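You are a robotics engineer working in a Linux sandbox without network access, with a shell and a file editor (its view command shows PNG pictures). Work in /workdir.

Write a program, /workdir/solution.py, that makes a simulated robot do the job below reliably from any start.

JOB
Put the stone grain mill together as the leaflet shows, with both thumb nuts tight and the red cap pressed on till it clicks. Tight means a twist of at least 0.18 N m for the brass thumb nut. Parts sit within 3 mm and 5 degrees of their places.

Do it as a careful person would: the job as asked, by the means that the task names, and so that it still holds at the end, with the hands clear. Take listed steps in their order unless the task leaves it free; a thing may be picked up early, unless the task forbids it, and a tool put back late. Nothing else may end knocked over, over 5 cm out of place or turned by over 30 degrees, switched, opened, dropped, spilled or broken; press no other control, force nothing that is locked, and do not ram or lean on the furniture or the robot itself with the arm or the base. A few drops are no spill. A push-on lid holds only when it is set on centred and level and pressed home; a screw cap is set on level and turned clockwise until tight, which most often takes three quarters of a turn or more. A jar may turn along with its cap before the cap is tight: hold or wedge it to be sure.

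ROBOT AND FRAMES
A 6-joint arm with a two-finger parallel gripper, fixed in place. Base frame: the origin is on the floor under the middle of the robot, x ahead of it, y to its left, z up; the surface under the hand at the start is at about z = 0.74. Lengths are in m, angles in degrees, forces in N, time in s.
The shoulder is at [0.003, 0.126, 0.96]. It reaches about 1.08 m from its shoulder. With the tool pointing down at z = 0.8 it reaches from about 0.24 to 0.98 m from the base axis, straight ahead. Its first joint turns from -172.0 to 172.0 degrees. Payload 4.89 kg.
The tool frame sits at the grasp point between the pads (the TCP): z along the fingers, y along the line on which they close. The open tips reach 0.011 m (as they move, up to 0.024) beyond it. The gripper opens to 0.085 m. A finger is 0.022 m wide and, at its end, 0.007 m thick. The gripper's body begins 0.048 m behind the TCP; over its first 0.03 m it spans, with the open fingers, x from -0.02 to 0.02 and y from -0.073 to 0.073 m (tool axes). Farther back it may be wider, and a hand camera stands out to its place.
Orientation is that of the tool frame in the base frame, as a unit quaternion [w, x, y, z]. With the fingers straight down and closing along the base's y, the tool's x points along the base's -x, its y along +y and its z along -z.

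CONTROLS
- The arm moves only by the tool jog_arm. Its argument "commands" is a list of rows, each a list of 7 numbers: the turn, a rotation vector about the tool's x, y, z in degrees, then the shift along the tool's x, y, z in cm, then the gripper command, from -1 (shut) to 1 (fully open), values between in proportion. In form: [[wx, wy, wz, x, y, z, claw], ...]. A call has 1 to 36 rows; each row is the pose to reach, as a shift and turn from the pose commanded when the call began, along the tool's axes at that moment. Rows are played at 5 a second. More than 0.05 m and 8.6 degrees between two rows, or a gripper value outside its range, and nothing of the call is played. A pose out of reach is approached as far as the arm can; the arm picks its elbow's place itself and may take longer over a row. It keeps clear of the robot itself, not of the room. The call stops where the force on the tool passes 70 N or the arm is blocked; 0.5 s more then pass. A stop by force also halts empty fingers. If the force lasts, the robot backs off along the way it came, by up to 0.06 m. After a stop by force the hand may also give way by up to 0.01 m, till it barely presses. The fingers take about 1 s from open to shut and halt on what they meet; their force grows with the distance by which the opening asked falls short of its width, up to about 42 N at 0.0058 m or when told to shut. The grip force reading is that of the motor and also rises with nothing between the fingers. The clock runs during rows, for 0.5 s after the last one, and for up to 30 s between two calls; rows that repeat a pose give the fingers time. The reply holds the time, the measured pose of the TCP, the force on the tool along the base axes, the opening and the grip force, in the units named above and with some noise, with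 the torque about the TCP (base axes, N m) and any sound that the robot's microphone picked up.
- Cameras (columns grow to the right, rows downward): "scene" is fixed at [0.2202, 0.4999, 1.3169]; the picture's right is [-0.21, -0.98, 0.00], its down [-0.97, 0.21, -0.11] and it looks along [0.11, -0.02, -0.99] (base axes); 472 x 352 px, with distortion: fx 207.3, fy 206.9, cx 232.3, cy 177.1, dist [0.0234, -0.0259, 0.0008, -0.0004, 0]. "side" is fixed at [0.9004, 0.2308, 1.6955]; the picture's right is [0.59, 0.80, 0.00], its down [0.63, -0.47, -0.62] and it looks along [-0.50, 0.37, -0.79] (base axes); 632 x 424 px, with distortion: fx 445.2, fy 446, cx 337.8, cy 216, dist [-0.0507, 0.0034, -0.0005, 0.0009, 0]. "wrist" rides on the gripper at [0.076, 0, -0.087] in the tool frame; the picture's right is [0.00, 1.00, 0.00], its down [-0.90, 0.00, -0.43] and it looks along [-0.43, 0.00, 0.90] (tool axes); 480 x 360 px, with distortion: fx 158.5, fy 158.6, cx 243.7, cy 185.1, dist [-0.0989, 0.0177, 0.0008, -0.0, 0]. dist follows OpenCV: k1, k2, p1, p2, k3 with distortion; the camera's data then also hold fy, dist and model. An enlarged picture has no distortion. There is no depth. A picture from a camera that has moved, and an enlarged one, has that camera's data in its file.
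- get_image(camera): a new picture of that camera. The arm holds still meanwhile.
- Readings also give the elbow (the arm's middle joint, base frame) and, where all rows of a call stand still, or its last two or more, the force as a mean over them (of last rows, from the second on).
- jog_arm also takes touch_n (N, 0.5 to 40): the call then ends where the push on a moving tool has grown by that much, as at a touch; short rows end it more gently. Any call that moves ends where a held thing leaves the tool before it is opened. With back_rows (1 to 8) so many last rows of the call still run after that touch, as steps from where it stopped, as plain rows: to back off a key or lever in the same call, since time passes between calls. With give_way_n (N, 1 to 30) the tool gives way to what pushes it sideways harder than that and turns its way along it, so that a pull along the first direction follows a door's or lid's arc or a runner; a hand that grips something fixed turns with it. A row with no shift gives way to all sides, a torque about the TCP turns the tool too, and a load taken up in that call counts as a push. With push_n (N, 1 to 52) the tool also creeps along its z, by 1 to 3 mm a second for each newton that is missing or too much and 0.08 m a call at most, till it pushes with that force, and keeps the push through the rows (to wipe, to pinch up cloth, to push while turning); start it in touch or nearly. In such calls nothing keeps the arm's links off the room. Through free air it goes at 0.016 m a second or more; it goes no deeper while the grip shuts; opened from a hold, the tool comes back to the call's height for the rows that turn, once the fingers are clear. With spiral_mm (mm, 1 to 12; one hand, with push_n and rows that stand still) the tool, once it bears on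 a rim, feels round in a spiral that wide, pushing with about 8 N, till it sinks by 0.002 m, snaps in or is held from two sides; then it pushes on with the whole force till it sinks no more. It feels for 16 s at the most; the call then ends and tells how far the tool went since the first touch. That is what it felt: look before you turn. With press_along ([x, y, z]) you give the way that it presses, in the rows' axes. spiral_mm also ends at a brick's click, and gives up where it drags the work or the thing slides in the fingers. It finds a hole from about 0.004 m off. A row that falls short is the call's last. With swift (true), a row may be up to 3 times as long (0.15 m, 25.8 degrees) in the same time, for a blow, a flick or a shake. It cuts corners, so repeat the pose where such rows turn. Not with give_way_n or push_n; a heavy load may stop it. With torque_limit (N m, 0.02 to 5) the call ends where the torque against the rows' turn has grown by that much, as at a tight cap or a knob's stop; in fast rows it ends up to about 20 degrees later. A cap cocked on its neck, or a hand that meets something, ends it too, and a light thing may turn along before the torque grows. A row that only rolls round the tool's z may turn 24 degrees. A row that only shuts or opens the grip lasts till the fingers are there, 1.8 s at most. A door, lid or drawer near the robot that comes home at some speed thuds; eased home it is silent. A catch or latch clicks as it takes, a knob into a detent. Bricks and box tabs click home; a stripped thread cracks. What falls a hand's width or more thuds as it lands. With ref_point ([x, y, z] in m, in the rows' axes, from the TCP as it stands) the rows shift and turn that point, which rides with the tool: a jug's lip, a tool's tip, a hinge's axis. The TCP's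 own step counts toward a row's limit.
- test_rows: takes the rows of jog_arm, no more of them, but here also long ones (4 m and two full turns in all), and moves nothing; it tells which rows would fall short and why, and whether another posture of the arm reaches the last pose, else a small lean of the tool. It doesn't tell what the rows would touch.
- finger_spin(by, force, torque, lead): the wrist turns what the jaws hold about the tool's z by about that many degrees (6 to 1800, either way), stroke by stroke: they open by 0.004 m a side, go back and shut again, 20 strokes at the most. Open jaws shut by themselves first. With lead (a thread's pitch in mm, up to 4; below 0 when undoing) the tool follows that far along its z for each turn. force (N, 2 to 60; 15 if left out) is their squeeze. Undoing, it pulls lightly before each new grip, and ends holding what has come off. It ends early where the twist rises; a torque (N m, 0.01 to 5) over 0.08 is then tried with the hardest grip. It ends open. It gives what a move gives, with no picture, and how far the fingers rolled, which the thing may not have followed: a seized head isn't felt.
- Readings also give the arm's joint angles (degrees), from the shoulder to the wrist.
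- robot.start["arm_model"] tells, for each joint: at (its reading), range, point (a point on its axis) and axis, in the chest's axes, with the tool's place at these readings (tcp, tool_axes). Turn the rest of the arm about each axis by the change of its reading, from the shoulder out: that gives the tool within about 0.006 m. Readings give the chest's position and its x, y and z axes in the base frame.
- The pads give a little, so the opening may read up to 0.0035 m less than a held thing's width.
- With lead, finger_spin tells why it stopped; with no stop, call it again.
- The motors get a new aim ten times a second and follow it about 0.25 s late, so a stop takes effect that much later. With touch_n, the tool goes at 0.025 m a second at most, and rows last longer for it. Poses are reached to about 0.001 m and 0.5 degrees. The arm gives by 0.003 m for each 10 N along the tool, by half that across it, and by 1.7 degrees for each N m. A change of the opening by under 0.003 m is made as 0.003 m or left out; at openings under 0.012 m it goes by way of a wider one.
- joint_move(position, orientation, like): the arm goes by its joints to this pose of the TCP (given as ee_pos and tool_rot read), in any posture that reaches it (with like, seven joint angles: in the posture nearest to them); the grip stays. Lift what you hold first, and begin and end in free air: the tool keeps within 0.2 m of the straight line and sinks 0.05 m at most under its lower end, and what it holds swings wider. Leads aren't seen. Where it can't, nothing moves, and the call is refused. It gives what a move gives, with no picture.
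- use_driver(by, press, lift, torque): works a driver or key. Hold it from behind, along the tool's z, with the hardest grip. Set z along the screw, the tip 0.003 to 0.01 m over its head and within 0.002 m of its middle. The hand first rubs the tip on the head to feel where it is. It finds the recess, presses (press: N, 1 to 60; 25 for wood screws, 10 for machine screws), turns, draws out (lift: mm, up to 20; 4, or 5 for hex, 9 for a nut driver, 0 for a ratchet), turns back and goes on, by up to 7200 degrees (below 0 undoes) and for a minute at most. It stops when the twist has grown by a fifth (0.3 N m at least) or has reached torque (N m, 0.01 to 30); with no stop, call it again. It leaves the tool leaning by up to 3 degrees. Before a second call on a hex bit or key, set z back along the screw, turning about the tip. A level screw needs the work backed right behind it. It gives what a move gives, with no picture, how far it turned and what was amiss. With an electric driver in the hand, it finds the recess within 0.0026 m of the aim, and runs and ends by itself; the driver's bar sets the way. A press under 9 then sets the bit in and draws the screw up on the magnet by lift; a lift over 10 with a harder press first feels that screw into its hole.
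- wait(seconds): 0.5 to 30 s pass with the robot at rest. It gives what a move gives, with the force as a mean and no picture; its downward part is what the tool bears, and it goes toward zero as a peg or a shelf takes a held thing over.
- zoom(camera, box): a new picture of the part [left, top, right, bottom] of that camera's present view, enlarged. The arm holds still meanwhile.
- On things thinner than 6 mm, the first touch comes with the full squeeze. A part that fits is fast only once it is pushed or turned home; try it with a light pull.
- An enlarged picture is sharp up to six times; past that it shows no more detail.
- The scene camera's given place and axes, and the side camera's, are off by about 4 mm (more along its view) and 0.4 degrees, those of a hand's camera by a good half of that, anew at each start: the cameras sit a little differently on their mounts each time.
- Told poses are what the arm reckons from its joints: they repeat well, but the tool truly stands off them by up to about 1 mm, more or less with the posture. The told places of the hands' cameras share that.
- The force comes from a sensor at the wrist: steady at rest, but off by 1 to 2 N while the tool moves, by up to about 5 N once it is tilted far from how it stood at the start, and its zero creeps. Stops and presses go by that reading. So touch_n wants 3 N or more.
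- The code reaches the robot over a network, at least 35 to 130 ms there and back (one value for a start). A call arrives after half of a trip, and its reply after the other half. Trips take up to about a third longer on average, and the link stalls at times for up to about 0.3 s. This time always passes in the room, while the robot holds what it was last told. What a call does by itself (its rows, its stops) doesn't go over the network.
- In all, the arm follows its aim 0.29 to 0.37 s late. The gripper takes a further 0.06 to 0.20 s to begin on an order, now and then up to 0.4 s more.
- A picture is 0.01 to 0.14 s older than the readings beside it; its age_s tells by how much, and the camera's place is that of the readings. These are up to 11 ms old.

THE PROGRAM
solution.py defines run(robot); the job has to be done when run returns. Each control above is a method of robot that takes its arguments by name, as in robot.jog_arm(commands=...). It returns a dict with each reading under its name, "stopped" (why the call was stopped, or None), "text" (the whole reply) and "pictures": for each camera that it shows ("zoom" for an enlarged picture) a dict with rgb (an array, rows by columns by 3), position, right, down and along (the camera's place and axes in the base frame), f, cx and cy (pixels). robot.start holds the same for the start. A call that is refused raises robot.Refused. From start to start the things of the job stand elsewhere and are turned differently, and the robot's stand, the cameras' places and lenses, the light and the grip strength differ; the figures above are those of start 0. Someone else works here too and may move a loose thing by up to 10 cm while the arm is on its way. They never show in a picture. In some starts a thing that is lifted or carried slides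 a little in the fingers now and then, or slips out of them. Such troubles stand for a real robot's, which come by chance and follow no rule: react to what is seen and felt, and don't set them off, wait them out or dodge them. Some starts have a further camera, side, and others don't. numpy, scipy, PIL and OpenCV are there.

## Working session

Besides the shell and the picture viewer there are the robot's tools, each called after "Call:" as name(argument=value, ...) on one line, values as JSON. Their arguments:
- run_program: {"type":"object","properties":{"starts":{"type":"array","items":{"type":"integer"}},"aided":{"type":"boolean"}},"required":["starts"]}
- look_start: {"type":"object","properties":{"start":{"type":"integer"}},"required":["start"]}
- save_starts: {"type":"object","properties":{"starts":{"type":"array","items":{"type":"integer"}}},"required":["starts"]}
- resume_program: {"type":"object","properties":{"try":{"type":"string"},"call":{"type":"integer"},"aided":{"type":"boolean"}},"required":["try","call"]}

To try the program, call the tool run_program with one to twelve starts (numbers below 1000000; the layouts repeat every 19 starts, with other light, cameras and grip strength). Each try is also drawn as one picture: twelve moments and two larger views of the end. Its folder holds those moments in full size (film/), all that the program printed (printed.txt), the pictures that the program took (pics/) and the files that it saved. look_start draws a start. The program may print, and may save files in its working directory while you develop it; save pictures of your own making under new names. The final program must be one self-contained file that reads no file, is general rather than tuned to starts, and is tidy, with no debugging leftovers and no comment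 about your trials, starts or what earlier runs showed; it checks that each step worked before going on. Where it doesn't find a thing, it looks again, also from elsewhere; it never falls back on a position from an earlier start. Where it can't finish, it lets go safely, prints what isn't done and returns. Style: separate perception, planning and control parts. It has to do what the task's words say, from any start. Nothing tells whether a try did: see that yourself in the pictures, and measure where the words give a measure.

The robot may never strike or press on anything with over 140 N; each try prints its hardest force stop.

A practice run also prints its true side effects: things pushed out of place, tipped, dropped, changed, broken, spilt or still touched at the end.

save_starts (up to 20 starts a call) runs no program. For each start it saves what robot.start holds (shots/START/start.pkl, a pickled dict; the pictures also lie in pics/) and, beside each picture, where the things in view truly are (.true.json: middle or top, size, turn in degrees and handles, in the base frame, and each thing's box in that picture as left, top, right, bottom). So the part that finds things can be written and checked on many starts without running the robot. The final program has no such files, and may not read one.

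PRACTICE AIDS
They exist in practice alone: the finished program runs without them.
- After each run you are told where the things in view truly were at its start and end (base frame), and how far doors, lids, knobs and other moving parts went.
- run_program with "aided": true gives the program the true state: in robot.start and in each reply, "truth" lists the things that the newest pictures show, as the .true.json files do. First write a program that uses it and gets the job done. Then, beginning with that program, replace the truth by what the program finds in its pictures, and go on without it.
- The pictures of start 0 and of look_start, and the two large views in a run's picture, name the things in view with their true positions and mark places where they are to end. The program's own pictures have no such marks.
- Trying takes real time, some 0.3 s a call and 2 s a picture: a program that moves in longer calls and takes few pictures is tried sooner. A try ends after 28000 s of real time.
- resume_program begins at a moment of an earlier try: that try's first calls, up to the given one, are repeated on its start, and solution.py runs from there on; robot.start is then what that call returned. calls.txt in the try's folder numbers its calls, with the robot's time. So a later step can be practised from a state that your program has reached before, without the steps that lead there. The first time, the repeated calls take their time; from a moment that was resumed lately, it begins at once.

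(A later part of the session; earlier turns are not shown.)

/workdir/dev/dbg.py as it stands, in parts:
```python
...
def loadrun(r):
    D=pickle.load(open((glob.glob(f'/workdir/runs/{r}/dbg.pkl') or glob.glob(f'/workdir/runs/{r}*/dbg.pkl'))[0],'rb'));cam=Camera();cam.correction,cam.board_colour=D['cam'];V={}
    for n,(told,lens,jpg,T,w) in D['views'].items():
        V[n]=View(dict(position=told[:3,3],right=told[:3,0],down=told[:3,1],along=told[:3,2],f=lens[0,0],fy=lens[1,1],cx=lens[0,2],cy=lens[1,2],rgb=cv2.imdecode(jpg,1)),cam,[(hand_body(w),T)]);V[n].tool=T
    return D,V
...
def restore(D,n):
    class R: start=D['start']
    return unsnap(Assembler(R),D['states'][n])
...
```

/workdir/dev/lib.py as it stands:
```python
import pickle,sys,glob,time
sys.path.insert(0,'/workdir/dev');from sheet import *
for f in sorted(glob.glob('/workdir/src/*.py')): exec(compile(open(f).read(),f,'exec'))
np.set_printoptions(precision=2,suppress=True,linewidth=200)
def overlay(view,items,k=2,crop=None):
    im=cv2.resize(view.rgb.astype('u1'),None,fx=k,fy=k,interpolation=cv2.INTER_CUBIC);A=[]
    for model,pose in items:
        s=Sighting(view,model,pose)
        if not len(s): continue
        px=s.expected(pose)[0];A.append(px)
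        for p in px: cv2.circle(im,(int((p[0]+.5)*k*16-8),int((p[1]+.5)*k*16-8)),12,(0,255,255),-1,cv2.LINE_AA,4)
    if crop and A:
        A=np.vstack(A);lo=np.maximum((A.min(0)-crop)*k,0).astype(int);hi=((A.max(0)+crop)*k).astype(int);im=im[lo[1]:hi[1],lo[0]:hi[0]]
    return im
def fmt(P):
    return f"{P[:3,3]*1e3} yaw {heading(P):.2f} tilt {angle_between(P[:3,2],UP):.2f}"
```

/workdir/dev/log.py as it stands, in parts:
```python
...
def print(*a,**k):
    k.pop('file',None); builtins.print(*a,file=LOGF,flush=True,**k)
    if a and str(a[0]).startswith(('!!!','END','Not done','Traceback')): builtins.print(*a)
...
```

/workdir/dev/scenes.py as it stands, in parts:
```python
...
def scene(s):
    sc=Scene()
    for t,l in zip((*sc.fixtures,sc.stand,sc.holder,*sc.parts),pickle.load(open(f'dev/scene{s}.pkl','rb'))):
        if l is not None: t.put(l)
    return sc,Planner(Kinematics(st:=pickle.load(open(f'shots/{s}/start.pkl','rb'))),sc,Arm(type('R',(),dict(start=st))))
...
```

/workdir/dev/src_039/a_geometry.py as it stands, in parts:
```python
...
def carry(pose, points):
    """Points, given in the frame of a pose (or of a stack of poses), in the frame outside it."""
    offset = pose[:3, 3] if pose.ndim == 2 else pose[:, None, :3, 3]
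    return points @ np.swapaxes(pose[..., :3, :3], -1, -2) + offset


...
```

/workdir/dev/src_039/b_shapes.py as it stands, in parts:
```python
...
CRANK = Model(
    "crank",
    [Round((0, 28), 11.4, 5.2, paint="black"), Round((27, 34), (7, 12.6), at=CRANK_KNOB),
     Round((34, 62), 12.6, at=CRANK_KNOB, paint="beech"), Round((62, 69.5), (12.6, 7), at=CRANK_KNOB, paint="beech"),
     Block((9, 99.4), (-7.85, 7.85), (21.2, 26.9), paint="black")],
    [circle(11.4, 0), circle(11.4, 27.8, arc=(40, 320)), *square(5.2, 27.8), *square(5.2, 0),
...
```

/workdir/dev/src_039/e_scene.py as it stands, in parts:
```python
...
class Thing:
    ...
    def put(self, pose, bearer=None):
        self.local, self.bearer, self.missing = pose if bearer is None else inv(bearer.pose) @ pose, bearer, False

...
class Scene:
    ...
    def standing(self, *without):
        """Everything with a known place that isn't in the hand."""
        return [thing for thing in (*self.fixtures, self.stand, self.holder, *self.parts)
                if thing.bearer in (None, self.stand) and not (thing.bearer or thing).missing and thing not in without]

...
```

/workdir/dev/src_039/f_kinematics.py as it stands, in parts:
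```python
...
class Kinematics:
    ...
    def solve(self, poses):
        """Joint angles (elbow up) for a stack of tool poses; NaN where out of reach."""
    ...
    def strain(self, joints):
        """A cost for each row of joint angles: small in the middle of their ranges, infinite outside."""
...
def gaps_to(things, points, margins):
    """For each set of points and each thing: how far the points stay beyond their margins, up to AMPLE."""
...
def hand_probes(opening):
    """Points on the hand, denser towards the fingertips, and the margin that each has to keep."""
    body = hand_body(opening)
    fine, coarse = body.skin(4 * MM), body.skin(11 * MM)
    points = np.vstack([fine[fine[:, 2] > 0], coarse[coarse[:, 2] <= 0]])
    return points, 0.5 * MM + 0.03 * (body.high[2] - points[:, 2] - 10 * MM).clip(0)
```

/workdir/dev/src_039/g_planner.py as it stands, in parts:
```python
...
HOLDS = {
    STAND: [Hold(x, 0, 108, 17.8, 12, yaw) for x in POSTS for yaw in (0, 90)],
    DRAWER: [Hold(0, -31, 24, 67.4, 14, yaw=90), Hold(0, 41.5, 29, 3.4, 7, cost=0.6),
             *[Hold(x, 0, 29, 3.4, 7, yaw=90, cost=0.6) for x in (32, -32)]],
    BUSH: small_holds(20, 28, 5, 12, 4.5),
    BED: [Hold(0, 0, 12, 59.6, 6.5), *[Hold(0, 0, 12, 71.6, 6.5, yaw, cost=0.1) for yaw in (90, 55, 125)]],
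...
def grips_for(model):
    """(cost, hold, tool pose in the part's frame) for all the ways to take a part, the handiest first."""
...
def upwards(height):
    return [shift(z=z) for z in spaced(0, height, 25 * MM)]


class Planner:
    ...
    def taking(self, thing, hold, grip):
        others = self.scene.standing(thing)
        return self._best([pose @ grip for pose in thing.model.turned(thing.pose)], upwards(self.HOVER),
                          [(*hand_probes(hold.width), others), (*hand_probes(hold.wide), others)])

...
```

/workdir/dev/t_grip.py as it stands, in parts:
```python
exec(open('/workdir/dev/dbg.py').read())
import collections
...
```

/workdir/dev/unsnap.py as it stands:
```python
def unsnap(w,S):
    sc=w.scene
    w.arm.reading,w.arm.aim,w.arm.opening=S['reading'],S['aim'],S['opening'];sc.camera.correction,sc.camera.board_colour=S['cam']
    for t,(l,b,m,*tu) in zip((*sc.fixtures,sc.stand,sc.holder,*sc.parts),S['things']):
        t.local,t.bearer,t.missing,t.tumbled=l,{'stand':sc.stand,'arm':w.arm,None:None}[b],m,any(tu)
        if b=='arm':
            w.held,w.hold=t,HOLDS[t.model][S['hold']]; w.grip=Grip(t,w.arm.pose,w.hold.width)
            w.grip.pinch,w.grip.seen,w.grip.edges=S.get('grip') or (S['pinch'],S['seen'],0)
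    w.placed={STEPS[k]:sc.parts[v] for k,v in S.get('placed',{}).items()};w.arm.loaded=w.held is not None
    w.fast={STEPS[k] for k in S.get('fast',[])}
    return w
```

```bash
cd /workdir; ls runs/040_start183; ls runs/040_start183/film; python3 dev/dbg.py 040_start183 696-702 && echo ok
```

```text
calls.txt
dbg.pkl
film
film.png
log.txt
pics
printed.txt
solution.py
00_0s.png
01_62s.png
02_137s.png
03_223s.png
04_310s.png
05_491s.png
06_687s.png
07_1014s.png
08_1262s.png
09_1627s.png
10_1951s.png
11_2344s.png
ok
```

View /workdir/m1.png

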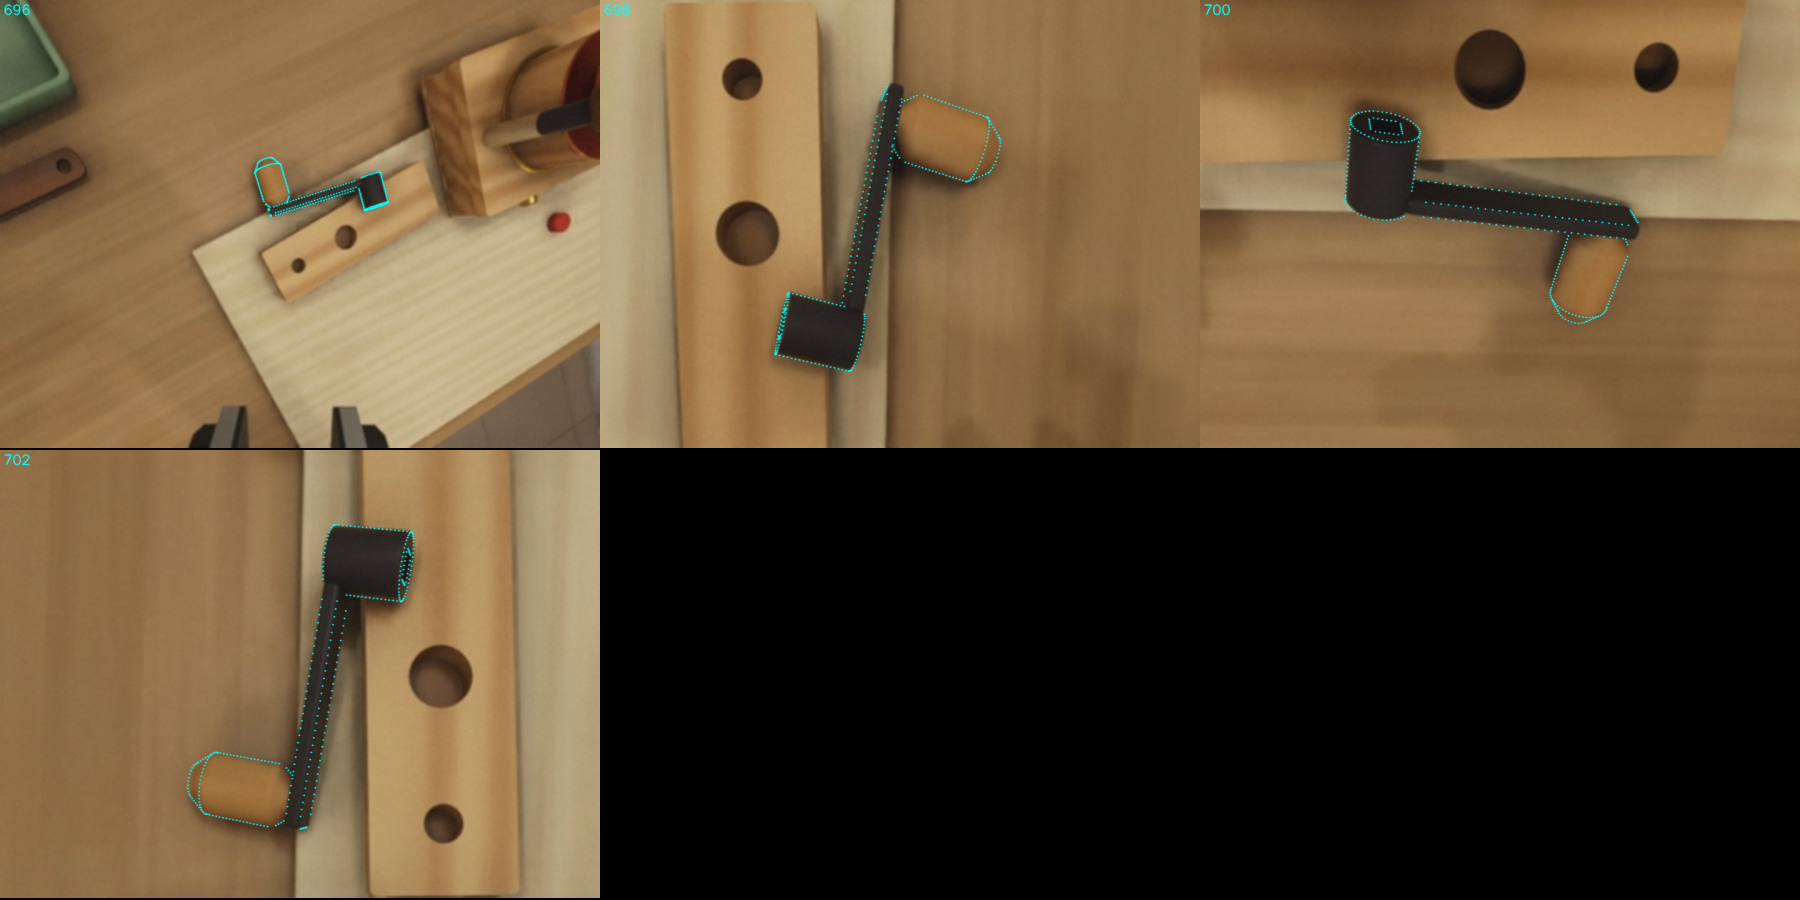

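```bash
cd /workdir; sed -n 268,300p src/g_planner.py; cat dev/dbg.py | head -80; cat src/f_kinematics.py | sed -n 1,114p
```

```text
        nuts = (self.over(pose @ step.place, HOLDS[NUT][0], room=50 * MM) for step in STEPS if step.model is NUT)
        suits = any(tool is not None for tool in drawer) and all(tool is not None for tool in nuts)
        stand.put(here)
        return suits

    def _stand_fits(self, way):
        """Whether the stand, on a way, stays on the board and keeps off what can't be moved."""
        scene, board = self.scene, inv(self.scene.board.pose)
        bounds = np.maximum(np.abs(board @ scene.stand.pose)[:2, 3] + MM, BOARD.body.high[:2] - 70 * MM)
        fixed = scene.standing(scene.board, scene.stand, *scene.parts)
        return ((np.abs(board @ way[-1])[:2, 3] < bounds).all()
                and gaps_to(fixed, carry(np.array(way), STAND.body.skin(15 * MM)), 3 * MM).min() >= 0)

    def _stand_seat(self, way):
        """The seat for sliding the stand along a way, if possible by the post that has farther to go, as the stand
        may turn between the fingers; None if it can't be slid there."""
        stand = self.scene.stand
        holds = sorted(HOLDS[STAND], key=lambda hold: norm(((way[-1] - stand.pose) @ hold.at)[:3, 3]))
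        moves, avoid = [pose @ inv(way[-1]) for pose in way[::-1]], self.scene.standing(self.scene.board, stand)
        seats = [Seat(way[-1:], moves, avoid, barred) for barred in (holds[:2], holds[2:])]
        return next((seat for seat in seats if self.transfer(stand, seat)), None)

    def stand_stage(self):
        """The seat for the next stage of the stand's way to the nearest pose that suits it well; or None."""
        here, counts = self.scene.stand.pose, (-10, -7, -5, -3, -2, -1, 0, 1, 2, 3, 5, 7, 10)
        for x, y, yaw in sorted(grid(counts, counts, counts), key=norm):
            goal = here @ shift(14 * MM * x, 14 * MM * y) @ turn("z", 7 * yaw)
            way = straight(here, goal, 15 * MM, 7.5)
            if len(way) > 1 and self._stand_fits(way) and all(map(self.stand_suits, way[-2:])):
                seat = self._stand_seat(way[:3])
                if seat:
                    self.stand_way = way
                    return seat
exec(open('/workdir/dev/lib.py').read())
MODELS={m.name:m for m in list(globals().values()) if isinstance(m,Model)}
def loadrun(r):
    D=pickle.load(open((glob.glob(f'/workdir/runs/{r}/dbg.pkl') or glob.glob(f'/workdir/runs/{r}*/dbg.pkl'))[0],'rb'));cam=Camera();cam.correction,cam.board_colour=D['cam'];V={}
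    for n,(told,lens,jpg,T,w) in D['views'].items():
        V[n]=View(dict(position=told[:3,3],right=told[:3,0],down=told[:3,1],along=told[:3,2],f=lens[0,0],fy=lens[1,1],cx=lens[0,2],cy=lens[1,2],rgb=cv2.imdecode(jpg,1)),cam,[(hand_body(w),T)]);V[n].tool=T
    return D,V
exec(open('/workdir/dev/unsnap.py').read())
def restore(D,n):
    class R: start=D['start']
    return unsnap(Assembler(R),D['states'][n])
def lean_of(tool): return np.degrees(np.arcsin(np.clip(tool[2,0],-1,1)))
if __name__=='__main__' and len(sys.argv)>2 and 'dbg' in sys.argv[0]:
    D,V=loadrun(sys.argv[1]);ns=[n for a in sys.argv[2:] for n in (range(int(a.split('-')[0]),int(a.split('-')[-1])+1)) if n in V]
    ims=[overlay(V[n],list({name:(MODELS[name],P) for _,name,P,P0,vs in D['ov'] if n in vs}.values())) for n in ns]
    c=3 if len(ns)<=9 else 4
    sheet(ims,'/workdir/m1.png',cols=min(c,len(ns)),size=(1800//c,1350//c),labels=ns)
# ======================================================================================
# Planning: the arm's joints and what the arm has to keep clear of
# ======================================================================================

class Kinematics:
    """The arm's joints: the base turn, three parallel joints, and the two joints of the wrist."""

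    COMFORT = np.array([[-100, 118], [-50, 100], [14, 152], [45, 225], [25, 155], [-168, 168]])
    # The robot's mast stands behind the arm: base turns, and how far the upper arm may lean back at them.
    MAST = (20, 26, 70, 100, 118), (-50, -13, -12, -3, 5)

    def __init__(self, start):
        model = start["arm_model"]
        used = [0, 1, 3, 4, 5, 6]
        points, axes = np.array(model["point"])[used], np.array(model["axis"])[used]
        self.root = points[0] + np.array(start["chest position"])
        self.upper, self.fore = norm(np.cross(np.diff(points[1:4], axis=0), axes[1]), axis=1)
        self.wrist = abs((points[5] - points[4]) @ axes[4])
        self.aside = (points[4] - points[0]) @ axes[1]
        self.tool = (np.array(model["tcp"]) - points[4]) @ axes[5]

    @staticmethod
    def _axes(base):
        zero = np.zeros_like(base)
        return np.stack([np.cos(base), np.sin(base), zero], -1), np.stack([-np.sin(base), np.cos(base), zero], -1)

    def chain(self, joints):
        """Tool poses, and points along the forearm and wrist, for rows of joint angles."""
        base, lift, elbow, pitch, swing, roll = np.transpose(joints) * DEGREE
        out, side = self._axes(base)

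        def leaning(angle):
            return np.sin(angle)[:, None] * out + np.cos(angle)[:, None] * UP

        links = [self.root + self.upper * leaning(lift) + share * self.fore * leaning(lift + elbow)
                 for share in np.linspace(0, 1, 7)]
        links += [links[-1] + share * self.aside * side for share in (0.5, 1, 1.2)]
        link = leaning(lift + elbow - pitch + np.pi / 2)
        links += [links[-2] + share * self.wrist * link for share in (0.5, 1)]
        z = np.cos(swing)[:, None] * side + np.sin(swing)[:, None] * leaning(lift + elbow - pitch + np.pi)
        x = -np.cos(roll)[:, None] * link - np.sin(roll)[:, None] * np.cross(z, link)
        poses = np.tile(SAME, (len(base), 1, 1))
        poses[:, :3] = np.stack([x, np.cross(z, x), z, links[-1] + self.tool * z], -1)
        return poses, np.stack(links, 1)

    def solve(self, poses):
        """Joint angles (elbow up) for a stack of tool poses; NaN where out of reach."""
        poses = np.asarray(poses)
        x, z = poses[:, :3, 0], poses[:, :3, 2]
        centre = poses[:, :3, 3] - self.tool * z - self.root
        with np.errstate(invalid="ignore"):
            base = np.arctan2(centre[:, 1], centre[:, 0]) - np.arcsin(self.aside / norm(centre[:, :2], axis=1))
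            out, side = self._axes(base)
            swing = np.arccos(np.sum(z * side, axis=1))
            slope = np.pi / 2 - np.arctan2(np.sum(z * out, axis=1), -z[:, 2])
            link = np.sin(slope)[:, None] * out + np.cos(slope)[:, None] * UP
            centre = centre - self.wrist * link
            ahead, above = np.sum(centre * out, axis=1), centre[:, 2]
            squares = ahead ** 2 + above ** 2 - self.upper ** 2 - self.fore ** 2
            elbow = np.arccos(squares / (2 * self.upper * self.fore))
        lift = np.arctan2(ahead, above) - np.arctan2(self.fore * np.sin(elbow), self.upper + self.fore * np.cos(elbow))
        roll = np.arctan2(-np.sum(x * np.cross(z, link), axis=1), -np.sum(x * link, axis=1))
        return np.stack([base, lift, elbow, lift + elbow + np.pi / 2 - slope, swing, roll], -1) / DEGREE

    def strain(self, joints):
        """A cost for each row of joint angles: small in the middle of their ranges, infinite outside."""
        base, lift, elbow, pitch = joints.T[:4]
        tucked = 152 - 0.7 * (lift + elbow - pitch - 30) - elbow
        slack = np.c_[np.minimum(joints - self.COMFORT[:, 0], self.COMFORT[:, 1] - joints),
                      2 * (lift - np.interp(base, *self.MAST)), 2 * tucked]
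        cost = 0.5 * np.sum(np.maximum(1 - slack / 20, 0) ** 2, axis=1)
        return np.where((slack >= 0).all(axis=1), cost, np.inf)

    def sweep(self, first, last):
        """Tool poses, close enough to be rows of a move, as the joints turn evenly from one pose to another,
        but for the upper arm leaning forward where it passes the mast."""
        ends = self.solve([first, last])
        count = int(np.abs(ends[1] - ends[0]).max() / 7) + 1
        while True:
            joints = np.linspace(*ends, count + 1)
            lean = np.maximum(np.interp(joints[:, 0], *self.MAST) + 0.5 - joints[:, 1], 0)
            joints[:, [1, 3]] += np.maximum(lean - np.linspace(lean[0], lean[-1], count + 1), 0)[:, None]
            poses = self.chain(joints)[0]
            steps = np.array([step_between(*pair) for pair in zip(poses, poses[1:])])
            excess = max(norm(steps[:, :3], axis=1).max() / 0.025, norm(steps[:, 3:], axis=1).max() / (7.5 * DEGREE))
            if excess <= 1:
                return list(poses[1:])
            count = int(count * excess) + 1


AMPLE, LINK_RADIUS = 10 * MM, 65 * MM


def gaps_to(things, points, margins):
    """For each set of points and each thing: how far the points stay beyond their margins, up to AMPLE."""
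    gaps = np.full((len(points), len(things)), AMPLE)
    matters = np.max(margins) + AMPLE
    spread = components(SAME, points)
    low, high = spread.min(axis=2).T - matters, spread.max(axis=2).T + matters
    for index, (body, pose) in enumerate(solids_of(things)):
        middle, half = carry(pose, body.middle), np.abs(pose[:3, :3]) @ (body.high - body.middle)
        near = ((low < middle + half) & (high > middle - half)).all(axis=1)
        if near.any():
            gaps[near, index] = np.minimum((body.distance(points[near], matters, pose) - margins).min(axis=1), AMPLE)
    return gaps


@lru_cache(maxsize=100)
def hand_probes(opening):
    """Points on the hand, denser towards the fingertips, and the margin that each has to keep."""
    body = hand_body(opening)
    fine, coarse = body.skin(4 * MM), body.skin(11 * MM)
    points = np.vstack([fine[fine[:, 2] > 0], coarse[coarse[:, 2] <= 0]])
    return points, 0.5 * MM + 0.03 * (body.high[2] - points[:, 2] - 10 * MM).clip(0)
```

```bash
cd /workdir; sed -n 228,262p src/g_planner.py; cat > dev/t183.py <<'E'
exec(open('/workdir/dev/dbg.py').read().split("if __name__")[0])
D,V=loadrun('040_start183')
print(sorted(D['states'])[-20:])
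A=restore(D,703)
th=[t for t in A.scene.parts if t.model is CRANK][0]
P=[P for _,name,P,P0,vs in D['ov'] if name=='crank' and 702 in vs][-1]
th.put(P); th.missing=False; th.tumbled=True
print(np.round(P,3), A.kinematics.root)
pl=A.planner
for cost,hold,grip in grips_for(CRANK):
    tool=P@grip
    if tool[2,2]<-0.5:
        r=pl.taking(th,hold,grip)
        poses=np.array([m@tool for m in upwards(pl.HOVER)])
        j=A.kinematics.solve(poses); st=A.kinematics.strain(j)
        others=A.scene.standing(th)
        g=gaps_to(others,carry(poses,hand_probes(hold.wide)[0]),hand_probes(hold.wide)[1]).min(axis=0)
        print(HOLDS[CRANK].index(hold), round(cost,2),'y_z',round(tool[2,1],2),'z_z',round(tool[2,2],2),'strain',np.round(st.max(),2),'cost',round(r.cost,2),{o.model.name:round(x*1000,1) for o,x in zip(others,g) if x<0.002})
E
python3 dev/t183.py
```

```text
        return self._best([pose @ grip for pose in seat.poses], seat.way,
                          [(*hand_probes(hold.width), others), (*hand_probes(hold.loose), others), part])

    def delivery(self, held, hold, seat):
        """The tool pose that brings a held part, as it now sits, into a seat; None if there is none."""
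        reach = self.giving(held, hold, inv(held.local), seat)
        return None if reach.blockers else reach.tool

    def transfer(self, thing, seat):
        """The best way to take a thing so that it can be put in the seat; None if there is none."""
        best, least = None, np.inf
        for penalty, hold, grip in grips_for(thing.model):
            if penalty < least and hold not in seat.barred:
                take = self.taking(thing, hold, grip)
                give = self.giving(thing, hold, grip, seat) if penalty + take.cost < least else OUT_OF_REACH
                if penalty + take.cost + give.cost < least:
                    least = penalty + take.cost + give.cost
                    best = Transfer(least, hold, take.tool @ inv(grip), take.tool, give.tool,
                                    take.blockers + give.blockers)
        return best

    def pushing(self, step):
        """The tool pose in which the shut fingertips rest against the knob of the flour catcher when it is home."""
        knob = self.scene.stand.pose @ step.place @ shift(0, -62 * MM, 18.5 * MM)
        tools = [knob @ grip for grip in Hold(0, -11, 0, 0, 5, yaw=90).grips(0)]
        start = shift(*-(step.way_left(self.scene.drawer.local) + 6 * MM) * knob[:3, 1])
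        others = self.scene.standing(self.scene.drawer)
        return self._best(tools, [SAME, start, shift(z=self.HOVER) @ start], [(*hand_probes(0), others)]).tool

    def over(self, pose, hold, part=None, room=25 * MM):
        """The upright tool pose in which the fingers take a hold on a round part; None if out of reach."""
        tools = [shift(*pose[:3, 3]) @ turn("z", yaw) @ hold.grips(0)[0] for yaw in range(0, 360, 10)]
        return self._best(tools, upwards(room), [(*hand_probes(hold.wide), self.scene.standing(part))]).tool

    def stand_suits(self, pose):Traceback (most recent call last):
  File "/workdir/dev/t183.py", line 3, in <module>
    print(sorted(D['states'])[-20:])
          ~~~~~~^^^^^^^^^^^^^
TypeError: '<' not supported between instances of 'str' and 'int'
```

```bash
cd /workdir; sed -i "s/print(sorted(D\['states'\])\[-20:\])/print(list(D['states'])[-20:])/" dev/t183.py; python3 dev/t183.py
```

```text
[597, 610, 623, 635, 640, 674, 686, 689, 703, 717, 744, 750, 757, 764, 771, 778, 804, 810, 831, 'end']
[[-0.96 -0.19  0.2   0.08]
 [ 0.15  0.27  0.95  0.78]
 [-0.23  0.95 -0.23  0.79]
 [ 0.    0.    0.    1.  ]] [ 0.06 -0.    0.96]
5 0.05 y_z 0.23 z_z -0.95 strain 0.0 cost inf {'table': np.float64(-8.2), 'holder': np.float64(-4.6)}
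5 0.05 y_z -0.23 z_z -0.95 strain 0.0 cost inf {'table': np.float64(-8.2), 'holder': np.float64(-4.6)}
3 0.1 y_z 0.23 z_z -0.95 strain 0.02 cost inf {'table': np.float64(-11.1), 'holder': np.float64(-4.9)}
3 0.1 y_z -0.23 z_z -0.95 strain 0.02 cost inf {'table': np.float64(-11.1), 'holder': np.float64(-4.9)}
5 0.13 y_z 0.23 z_z -0.9 strain 0.04 cost inf {'table': np.float64(-9.1), 'holder': np.float64(-4.3)}
5 0.13 y_z -0.23 z_z -0.97 strain 0.0 cost inf {'table': np.float64(-7.5), 'holder': np.float64(-3.2)}
3 0.18 y_z 0.23 z_z -0.9 strain 0.09 cost inf {'table': np.float64(-12.1), 'holder': np.float64(-3.6)}
3 0.18 y_z -0.23 z_z -0.97 strain 0.0 cost inf {'table': np.float64(-10.4), 'holder': np.float64(-4.2)}
5 0.21 y_z 0.23 z_z -0.97 strain 0.0 cost inf {'table': np.float64(-7.5), 'holder': np.float64(-3.2)}
5 0.21 y_z -0.23 z_z -0.9 strain 0.04 cost inf {'table': np.float64(-9.1), 'holder': np.float64(-4.3)}
5 0.21 y_z 0.23 z_z -0.85 strain 0.12 cost inf {'table': np.float64(-10.0), 'holder': np.float64(-3.9)}
5 0.21 y_z -0.23 z_z -0.97 strain 0.0 cost inf {'holder': np.float64(-2.7)}
3 0.26 y_z 0.23 z_z -0.97 strain 0.0 cost inf {'table': np.float64(-10.4), 'holder': np.float64(-4.2)}
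3 0.26 y_z -0.23 z_z -0.9 strain 0.09 cost inf {'table': np.float64(-12.1), 'holder': np.float64(-3.6)}
3 0.26 y_z 0.23 z_z -0.85 strain 0.24 cost inf {'table': np.float64(-12.9), 'holder': np.float64(-3.2)}
3 0.26 y_z -0.23 z_z -0.97 strain 0.0 cost inf {'table': np.float64(-8.8), 'holder': np.float64(-3.9)}
5 0.3 y_z 0.23 z_z -0.76 strain 0.31 cost inf {'table': np.float64(-10.3), 'holder': np.float64(-3.5)}
5 0.3 y_z -0.23 z_z -0.95 strain 0.0 cost inf {'holder': np.float64(-3.0)}
3 0.35 y_z 0.23 z_z -0.76 strain inf cost inf {'table': np.float64(-13.2), 'holder': np.float64(-3.0)}
3 0.35 y_z -0.23 z_z -0.95 strain 0.0 cost inf {'table': np.float64(-3.7), 'holder': np.float64(-3.7)}
5 0.37 y_z 0.23 z_z -0.97 strain 0.0 cost inf {'holder': np.float64(-2.7)}
5 0.37 y_z -0.23 z_z -0.85 strain 0.12 cost inf {'table': np.float64(-10.0), 'holder': np.float64(-3.9)}
5 0.37 y_z 0.23 z_z -0.68 strain inf cost inf {'table': np.float64(-10.5), 'holder': np.float64(-3.4)}
5 0.37 y_z -0.23 z_z -0.92 strain 0.0 cost inf {'holder': np.float64(-2.9)}
3 0.42 y_z 0.23 z_z -0.97 strain 0.0 cost inf {'table': np.float64(-8.8), 'holder': np.float64(-3.9)}
3 0.42 y_z -0.23 z_z -0.85 strain 0.24 cost inf {'table': np.float64(-12.9), 'holder': np.float64(-3.2)}
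3 0.42 y_z 0.23 z_z -0.68 strain inf cost inf {'table': np.float64(-13.5), 'holder': np.float64(-3.0)}
3 0.42 y_z -0.23 z_z -0.92 strain 0.0 cost inf {'holder': np.float64(-3.6)}
5 0.45 y_z 0.23 z_z -0.58 strain inf cost inf {'table': np.float64(-11.1), 'holder': np.float64(-3.0)}
5 0.45 y_z -0.23 z_z -0.87 strain 0.0 cost inf {'holder': np.float64(-2.8)}
3 0.5 y_z 0.23 z_z -0.58 strain inf cost inf {'table': np.float64(-14.5), 'holder': np.float64(-3.2)}
3 0.5 y_z -0.23 z_z -0.87 strain 0.0 cost inf {'holder': np.float64(-3.3)}
5 0.53 y_z -0.23 z_z -0.8 strain 0.0 cost inf {'stand': np.float64(-9.7), 'holder': np.float64(-3.0), 'sleeve': np.float64(-6.2), 'bridge bar': np.float64(-10.8), 'thumb nut': np.float64(-10.9)}
5 0.55 y_z 0.23 z_z -0.95 strain 0.0 cost inf {'holder': np.float64(-3.0)}
5 0.55 y_z -0.23 z_z -0.76 strain 0.31 cost inf {'table': np.float64(-10.3), 'holder': np.float64(-3.5)}
3 0.58 y_z -0.23 z_z -0.8 strain 0.0 cost inf {'holder': np.float64(-3.2), 'bridge bar': np.float64(-7.0), 'thumb nut': np.float64(-0.5)}
3 0.6 y_z 0.23 z_z -0.95 strain 0.0 cost inf {'table': np.float64(-3.7), 'holder': np.float64(-3.7)}
3 0.6 y_z -0.23 z_z -0.76 strain inf cost inf {'table': np.float64(-13.2), 'holder': np.float64(-3.0)}
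7 0.7 y_z 0.23 z_z -0.95 strain 0.04 cost inf {'table': np.float64(-12.7), 'holder': np.float64(-1.7)}
7 0.7 y_z -0.23 z_z -0.95 strain 0.04 cost inf {'table': np.float64(-12.7), 'holder': np.float64(-1.7)}
1 0.75 y_z 0.23 z_z -0.51 strain inf cost inf {'table': np.float64(-64.2)}
7 0.78 y_z 0.23 z_z -0.9 strain 0.11 cost inf {'table': np.float64(-13.0), 'holder': np.float64(-1.4)}
7 0.78 y_z -0.23 z_z -0.97 strain 0.01 cost inf {'table': np.float64(-12.7), 'holder': np.float64(-1.3)}
5 0.81 y_z 0.23 z_z -0.89 strain 0.0 cost inf {'stand': np.float64(-3.4), 'holder': np.float64(-2.7), 'sleeve': np.float64(-3.4)}
5 0.81 y_z -0.23 z_z -0.6 strain inf cost inf {'table': np.float64(-10.8), 'holder': np.float64(-3.0)}
1 0.85 y_z 0.23 z_z -0.64 strain inf cost inf {'table': np.float64(-62.2)}
3 0.86 y_z 0.23 z_z -0.89 strain 0.0 cost inf {'holder': np.float64(-3.4)}
3 0.86 y_z -0.23 z_z -0.6 strain inf cost inf {'table': np.float64(-13.7), 'holder': np.float64(-3.2)}
7 0.86 y_z 0.23 z_z -0.97 strain 0.01 cost inf {'table': np.float64(-12.7), 'holder': np.float64(-1.3)}
7 0.86 y_z -0.23 z_z -0.9 strain 0.11 cost inf {'table': np.float64(-13.0), 'holder': np.float64(-1.4)}
7 0.86 y_z 0.23 z_z -0.85 strain 0.3 cost inf {'table': np.float64(-14.1), 'holder': np.float64(-1.5)}
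7 0.86 y_z -0.23 z_z -0.97 strain 0.0 cost inf {'table': np.float64(-10.8), 'holder': np.float64(-1.4)}
7 0.95 y_z 0.23 z_z -0.76 strain inf cost inf {'table': np.float64(-14.5), 'holder': np.float64(-1.6)}
7 0.95 y_z -0.23 z_z -0.95 strain 0.0 cost inf {'table': np.float64(-6.9), 'holder': np.float64(-1.6)}
1 1.0 y_z 0.23 z_z -0.81 strain inf cost inf {'table': np.float64(-54.5)}
7 1.02 y_z 0.23 z_z -0.97 strain 0.0 cost inf {'table': np.float64(-10.8), 'holder': np.float64(-1.4)}
7 1.02 y_z -0.23 z_z -0.85 strain 0.3 cost inf {'table': np.float64(-14.1), 'holder': np.float64(-1.5)}
7 1.02 y_z 0.23 z_z -0.68 strain inf cost inf {'table': np.float64(-14.9), 'holder': np.float64(-1.6)}
7 1.02 y_z -0.23 z_z -0.92 strain 0.0 cost inf {'table': np.float64(1.4), 'holder': np.float64(-1.6)}
7 1.1 y_z 0.23 z_z -0.58 strain inf cost inf {'table': np.float64(-15.3), 'holder': np.float64(-1.6)}
7 1.1 y_z -0.23 z_z -0.87 strain 0.0 cost inf {'holder': np.float64(-1.7)}
1 1.15 y_z 0.23 z_z -0.92 strain inf cost inf {'table': np.float64(-51.1)}
7 1.18 y_z -0.23 z_z -0.8 strain 0.0 cost inf {'holder': np.float64(-1.7), 'bridge bar': np.float64(-5.4), 'thumb nut': np.float64(-1.5)}
1 1.2 y_z -0.23 z_z -0.51 strain inf cost inf {'table': np.float64(-64.2)}
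7 1.2 y_z 0.23 z_z -0.95 strain 0.0 cost inf {'table': np.float64(-6.9), 'holder': np.float64(-1.6)}
7 1.2 y_z -0.23 z_z -0.76 strain inf cost inf {'table': np.float64(-14.5), 'holder': np.float64(-1.6)}
1 1.4 y_z -0.23 z_z -0.64 strain inf cost inf {'table': np.float64(-62.0)}
7 1.46 y_z 0.23 z_z -0.89 strain 0.0 cost inf {'holder': np.float64(-1.7)}
7 1.46 y_z -0.23 z_z -0.6 strain inf cost inf {'table': np.float64(-15.3), 'holder': np.float64(-1.6)}
1 1.7 y_z -0.23 z_z -0.81 strain inf cost inf {'table': np.float64(-52.4)}
1 2.0 y_z -0.23 z_z -0.92 strain inf cost inf {'table': np.float64(-33.4)}
```

```bash
cd /workdir; cat src/b_shapes.py
```

```text
# ======================================================================================
# Shapes, in mm: the hand, the workplace, and the mill's parts as they stand when fitted
# ======================================================================================

OPEN = 85 * MM
PAD_HALF_WIDTH = 11 * MM
CAMERA_IN_HAND = np.array([76, 0, -87]) * MM
LENS = shift(*CAMERA_IN_HAND) @ turn("y", -25.5)


def tip_reach(width):
    """How far the fingertips reach beyond the TCP at an opening; they swing on links."""
    return np.sqrt((57.5 * MM) ** 2 - (width / 2 - 5.7 * MM) ** 2) - 33 * MM


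@lru_cache(maxsize=60)
def _hand(width):
    gap, tip = width / 2, tip_reach(width * MM) / MM
    solids = []
    for side in (1, -1):
        joint, knuckle = (0, side * (gap + 25.5), tip - 51), (0, side * (55 + width / 7.5), -66)
        solids += [Block((-11, 11), (side * gap, side * (gap + 7.5)), (tip - 37.5, tip)),
                   Block((-8, 8), (side * gap, side * (gap + 14)), (tip - 37.5, tip - 7)),
                   strut((0, side * (gap + 8), tip - 33), joint, 17, 13),
                   strut((0, side * (gap + 7.5), tip - 40), (0, side * 13, -80), 39, 12),
                   strut(joint, knuckle, 27, 14), strut(knuckle, (0, side * 30, -84), 27, 16)]
    return Body(solids + [Block((-20, 20), (-40, 40), (-100, -55)), Round((-100, -78), (38, 26)),
                          Round((-200, -100), 40), Block((-46, -20), (-15, 15), (-125, -80)),
                          strut((37, 0, -122), (72, 0, -104), 14, 12), Block((-13, 13), (-13, 13), (-26, -1), LENS)])


def hand_body(width):
    """The gripper and its camera in the tool frame, at an opening."""
    return _hand(int(np.clip(round(width / MM), 0, 85)))


def circle(radius, z, x=0.0, y=0.0, arc=(0, 360), at=SAME):
    """Points and tangents along a round edge."""
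    count = int(np.clip((arc[1] - arc[0]) * DEGREE * radius / 1.5, 20, 90))
    angles = np.linspace(*arc, count, endpoint=False) * DEGREE
    cos, sin, zero = np.cos(angles), np.sin(angles), np.zeros(count)
    points = carry(at, np.c_[x + radius * cos, y + radius * sin, z + zero] * MM)
    return points, np.c_[-sin, cos, zero] @ at[:3, :3].T


def line(first, last, at=SAME):
    """Points and tangents along a straight edge."""
    first, last = carry(at, np.array([first, last]) * MM)
    count = int(np.clip(norm(last - first) / (1.5 * MM), 6, 30))
    shares = (np.arange(count)[:, None] + 1) / (count + 1)
    return first + shares * (last - first), np.tile(unit(last - first), (count, 1))


def rectangle(x, y, z, corner=0.0, at=SAME):
    """The four straight edges of a rectangle, short of its rounded corners."""
    return ([line((x[0] + corner, side, z), (x[1] - corner, side, z), at) for side in y] +
            [line((side, y[0] + corner, z), (side, y[1] - corner, z), at) for side in x])


def square(half, z):
    return rectangle((-half, half), (-half, half), z)


def lying(height, roll=90):
    """The rest of a part that is rolled over, its origin that high above the ground."""
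    return shift(z=height * MM) @ turn("x", roll)


class Model:
    """A shape: its solids, the edges that show in pictures, and the round solids whose flanks show.

    It looks the same after a turn by `period` degrees about its z (0: after any turn) and, if it is `reversible`,
    upside down. `rests` are the poses in which it may stand or lie; the edges of its `underside` show only from below.
    """

    def __init__(self, name, solids, edges, flanks=(), period=360, rests=(SAME,), underside=(), reversible=False):
        self.name, self.body, self.edges, self.underside = name, Body(solids), edges, underside
        self.flanks, self.period, self.rests = [solids[index] for index in flanks], period, rests
        self.height, self.reversible = self.body.high[2], reversible
        self.flip = about(self.body.middle, turn("x", 180))

    @cached_property
    def dabs(self):
        """(paint, points) pairs that cover the painted solids."""
        return [(solid.paint, solid.skin(self.body.radius / 9)) for solid in self.body.solids if solid.paint]

    def edges_from(self, eye):
        """All edge points and tangents as they lie for an eye at the given place."""
        edges = [*self.edges, *(self.underside if eye[2] < 0 else ())]
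        for solid in self.flanks:
            x, y, z = carry(solid.back, eye)
            cosine = (solid.outer[0] + solid.flare * (z - solid.z[0])) / (np.hypot(x, y) + 1e-9)
            for side in (-1, 1) if abs(cosine) < 0.7 else ():
                angle = np.arctan2(y, x) + side * np.arccos(cosine)
                ends = np.c_[solid.outer * np.cos(angle), solid.outer * np.sin(angle), solid.z]
                edges.append(line(*ends / MM, solid.at))
        return np.vstack([edge[0] for edge in edges]), np.vstack([edge[1] for edge in edges])

    def turned(self, pose, step=10):
        """All poses in which the shape lies just as in the given one."""
        return [pose @ way_up @ turn("z", angle) for way_up in ((SAME, self.flip) if self.reversible else (SAME,))
                for angle in range(0, 360, self.period or step)]


def turned_part(name, z, outer, inner, bevel, paint, neck=0):
    """A tube with bevelled ends, which may stand on a narrower neck."""
    foot, top = z
    solids = [Round((foot, top - bevel), outer, inner, paint=paint),
              Round((top - bevel, top), (outer, outer - bevel), (inner, inner + bevel), paint=paint)]
    edges = [circle(outer - bevel, top), circle(outer, top - bevel), circle(inner + bevel, top),
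             circle(inner, top - bevel), circle(outer, foot + bevel)]
    underside, rests = [circle(outer - bevel, foot), circle(inner + bevel, 0)], [SAME, lying(outer)]
    if neck:
        solids.append(Round((0, foot), neck, inner, paint=paint))
        edges.append(circle(neck, bevel))
        underside += [circle(neck - bevel, 0), circle(neck, foot)]
        rests.append(lying(top, 180))
    return Model(name, solids, edges, range(0, len(solids), 2), 0, rests, underside, reversible=not neck)


TABLE_HEIGHT = 0.74
POSTS = (68, -68)
PLATE, SHOULDER, POST_TOP = 61, 121, 198
KNOB_AXIS = shift(z=18.5 * MM) @ turn("x", 90)
CRANK_KNOB = shift(89 * MM)
SHEET = turn("x", 60)

BOARD = Model("board", [Block((-419, 419), (-169, 169), (-12, -2), paint="board")],
              rectangle((-419, 419), (-169, 169), 0), period=180)
LEAFLET = Model("leaflet",
                [Block((-210, 210), (0, 297), (-4, 0), SHEET, "paper"), Block((-210, 210), (0, 195), (-4, 0))],
                rectangle((-210, 210), (0, 297), 0, at=SHEET))
# The table top, and the space beside and behind the board that is left to other things.
TABLE = Model("table", [Block((-900, 900), (-200, 460), (-60, -13)), Block((-900, 900), (450, 500), (0, 900)),
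                        Block((-900, -500), (-200, 460), (-11, 110)), Block((520, 900), (-200, 460), (-11, 70)),
                        Block((-900, -280), (240, 460), (-11, 110))], [])
CORRIDOR = Model("way of the flour catcher", [Block((-65, 65), (-200, -70), (0, 100))], [])
HOLDER = Model("holder", [Block((-27, 163), (-28, 28), (0, 20), paint="beech")],
               [*rectangle((-27, 163), (-28, 28), 20, 3), circle(7.8, 20), circle(12, 20, 56.2)])
STAND = Model(
    "stand",
    [*[Round(z, radius, at=shift(x * MM)) for x in POSTS
       for z, radius in (((PLATE, SHOULDER), 8.9), ((SHOULDER, POST_TOP - 1), 4))],
     Block((-85, 85), (-70, 70), (46, PLATE), paint="beech"), Block((-85, 85), (-70, 70), (0, 6.4)),
     Block((-83, -35.1), (-68.2, 68.2), (0, 46)), Block((35.1, 83), (-68.2, 68.2), (0, 46)),
     Block((-36, 36), (19, 68.2), (0, 46)), Round((PLATE, PLATE + 3.5), 53.9, 50.3),
     Block((-10, 10), (30.5, 36), (PLATE, PLATE + 4)), Block((-10, 10), (-36, -30.5), (PLATE, PLATE + 4))],
    [*rectangle((-85, 85), (-70, 70), PLATE, 6), circle(10.3, PLATE), circle(53.9, PLATE), circle(50.3, PLATE),
     circle(3.9, PLATE, 22, -31.55), circle(3.9, PLATE, -22, -31.55),
     *[circle(radius, z, x) for x in POSTS for radius, z in ((8.9, SHOULDER), (3, POST_TOP))],
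     *[line((x, -68.2, 6.4), (x, -68.2, 46)) for x in (35.1, -35.1)],
     *[line((-35, -70, z), (35, -70, z)) for z in (6.4, 46)]],
    flanks=range(4))
DRAWER = Model(
    "flour catcher",
    [Round((53.6, 62), 9.2, at=KNOB_AXIS, paint="brass"), Round((43, 53.6), 5, at=KNOB_AXIS),
     Block((-33.7, 33.7), (-43.2, 43.2), (0, 3), paint="beech"),
     *[Block((side * 30.3, side * 33.7), (-43.2, 43.2), (0, 36)) for side in (1, -1)],
     *[Block((-33.7, 33.7), (side * 39.8, side * 43.2), (0, 36)) for side in (1, -1)]],
    [*rectangle((-33.7, 33.7), (-43.2, 43.2), 36, 3), *rectangle((-30.3, 30.3), (-39.8, 39.8), 36, 1),
     *rectangle((-33.7, 33.7), (-43.2, 43.2), 0, 3), circle(9.2, 53.6, at=KNOB_AXIS), circle(9.2, 61.4, at=KNOB_AXIS)],
    flanks=(0, 1))
BUSH = turned_part("bronze bush", (14, 26), 14, 7.2, 1, "bronze", neck=9.9)
BED = Model(
    "bed stone",
    [Round((0, 20), 29.8, 14.6, paint="stone"), *[Round((0, 20), 5.8, at=turn("z", angle) @ shift(30 * MM))
                                                  for side in (0, 180) for angle in range(side - 48, side + 49, 12)]],
    [circle(14.6, 20), *[edge for z in (0, 20) for side in (1, -1) for edge in
                         (circle(35.8, z, arc=(side * 90 + 36, side * 90 + 144)),
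                          line((-19, side * 29.8, z), (19, side * 29.8, z)))]],
    period=180)
SPINDLE = Model(
    "spindle",
    [Round((159, 167), 3.5), Round((0, 26), 7), Block((-4.9, 4.9), (-4.9, 4.9), (26, 159), paint="mirror")],
    [circle(2.7, 168), circle(3.5, 167.2), *square(4, 159), *square(4.9, 158), *square(4.9, 27.6),
     circle(6, 27), circle(7, 26), circle(7, 1),
     *[line((x, y, z), (x, y, z + 64)) for x in (4.85, -4.85) for y in (4.85, -4.85) for z in (29, 93)]],
    flanks=(0, 1), period=90, rests=(SAME, lying(7, 91), lying(7, 70), lying(5.5, 50), lying(62, 110)))
RING = turned_part("white ring", (0, 9), 12.5, 7.5, 0.85, "white")
RUNNER = Model("runner stone", [Round((0, 18), 35.8, 5.2, paint="stone"), Round((18, 32.3), 14.4, 5.2, paint="steel")],
               [circle(35.8, 18), circle(35.8, 0), circle(14.4, 32.3), *square(5.15, 32.3),
                circle(3.8, 18, 19.4), circle(3.8, 18, -19.4)], flanks=(0, 1), period=180)
CASING = Model("casing", [Round((0, 58), 49, 40.5, paint="beech")],
               [circle(48.9, 56.4), circle(40.3, 56.6), circle(48.9, 1.5)],
               flanks=(0,), period=0, rests=(SAME, lying(49)), underside=[circle(40.3, 1.4)], reversible=True)
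HOPPER = Model("hopper",
               [Round((35, 52.3), 49, 48, paint="copper"), Round((9, 35), (22, 49), (21, 48), paint="copper"),
                Round((6, 8.5), 48.9, 21), Round((0, 6), 40, 38)],
               [circle(49.05, 51.8), circle(48.3, 36.3), circle(49.05, 31.6), circle(49.1, 9), circle(20.7, 7)],
               flanks=(0,), period=0, rests=(SAME, lying(49)))
SLEEVE = turned_part("sleeve", (0, 50), 8.9, 4.4, 0.8, "black")
BRIDGE = Model("bridge bar", [Block((-83, 83), (-14, 14), (0, 12), paint="walnut")],
               [*rectangle((-83, 83), (-14, 14), 11.5, 4), *rectangle((-83, 83), (-14, 14), 0.5, 4),
                *[circle(4.75, 11.6, x) for x in POSTS], circle(8.5, 11.6)], period=180)
NUT = turned_part("thumb nut", (4, 15), 13.8, 4.2, 0.85, "brass", neck=9)
CRANK = Model(
    "crank",
    [Round((0, 28), 11.4, 5.2, paint="black"), Round((27, 34), (7, 12.6), at=CRANK_KNOB),
     Round((34, 62), 12.6, at=CRANK_KNOB, paint="beech"), Round((62, 69.5), (12.6, 7), at=CRANK_KNOB, paint="beech"),
     Block((9, 99.4), (-7.85, 7.85), (21.2, 26.9), paint="black")],
    [circle(11.4, 0), circle(11.4, 27.8, arc=(40, 320)), *square(5.2, 27.8), *square(5.2, 0),
     circle(7, 69.4, 89), circle(12.6, 62, 89),
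     *[line((13, y, z), (97, y, z)) for y in (7.85, -7.85) for z in (21.2, 26.9)],
     *[line((99.4, -6, z), (99.4, 6, z)) for z in (21.2, 26.9)]],
    flanks=range(4), rests=(SAME, lying(11.1, 87.4), lying(11.1, -87.4)))
CAP = Model("red cap", [Round((0, 13), 12, paint="red"), Round((13, 15.1), (12, 10), paint="red")],
            [circle(12, 13), circle(10, 15.1), circle(12, 0.8)], flanks=(0,), period=0,
            rests=(SAME, lying(12), lying(15, 180)), underside=[circle(11.2, 0), circle(3.8, 0)])
```

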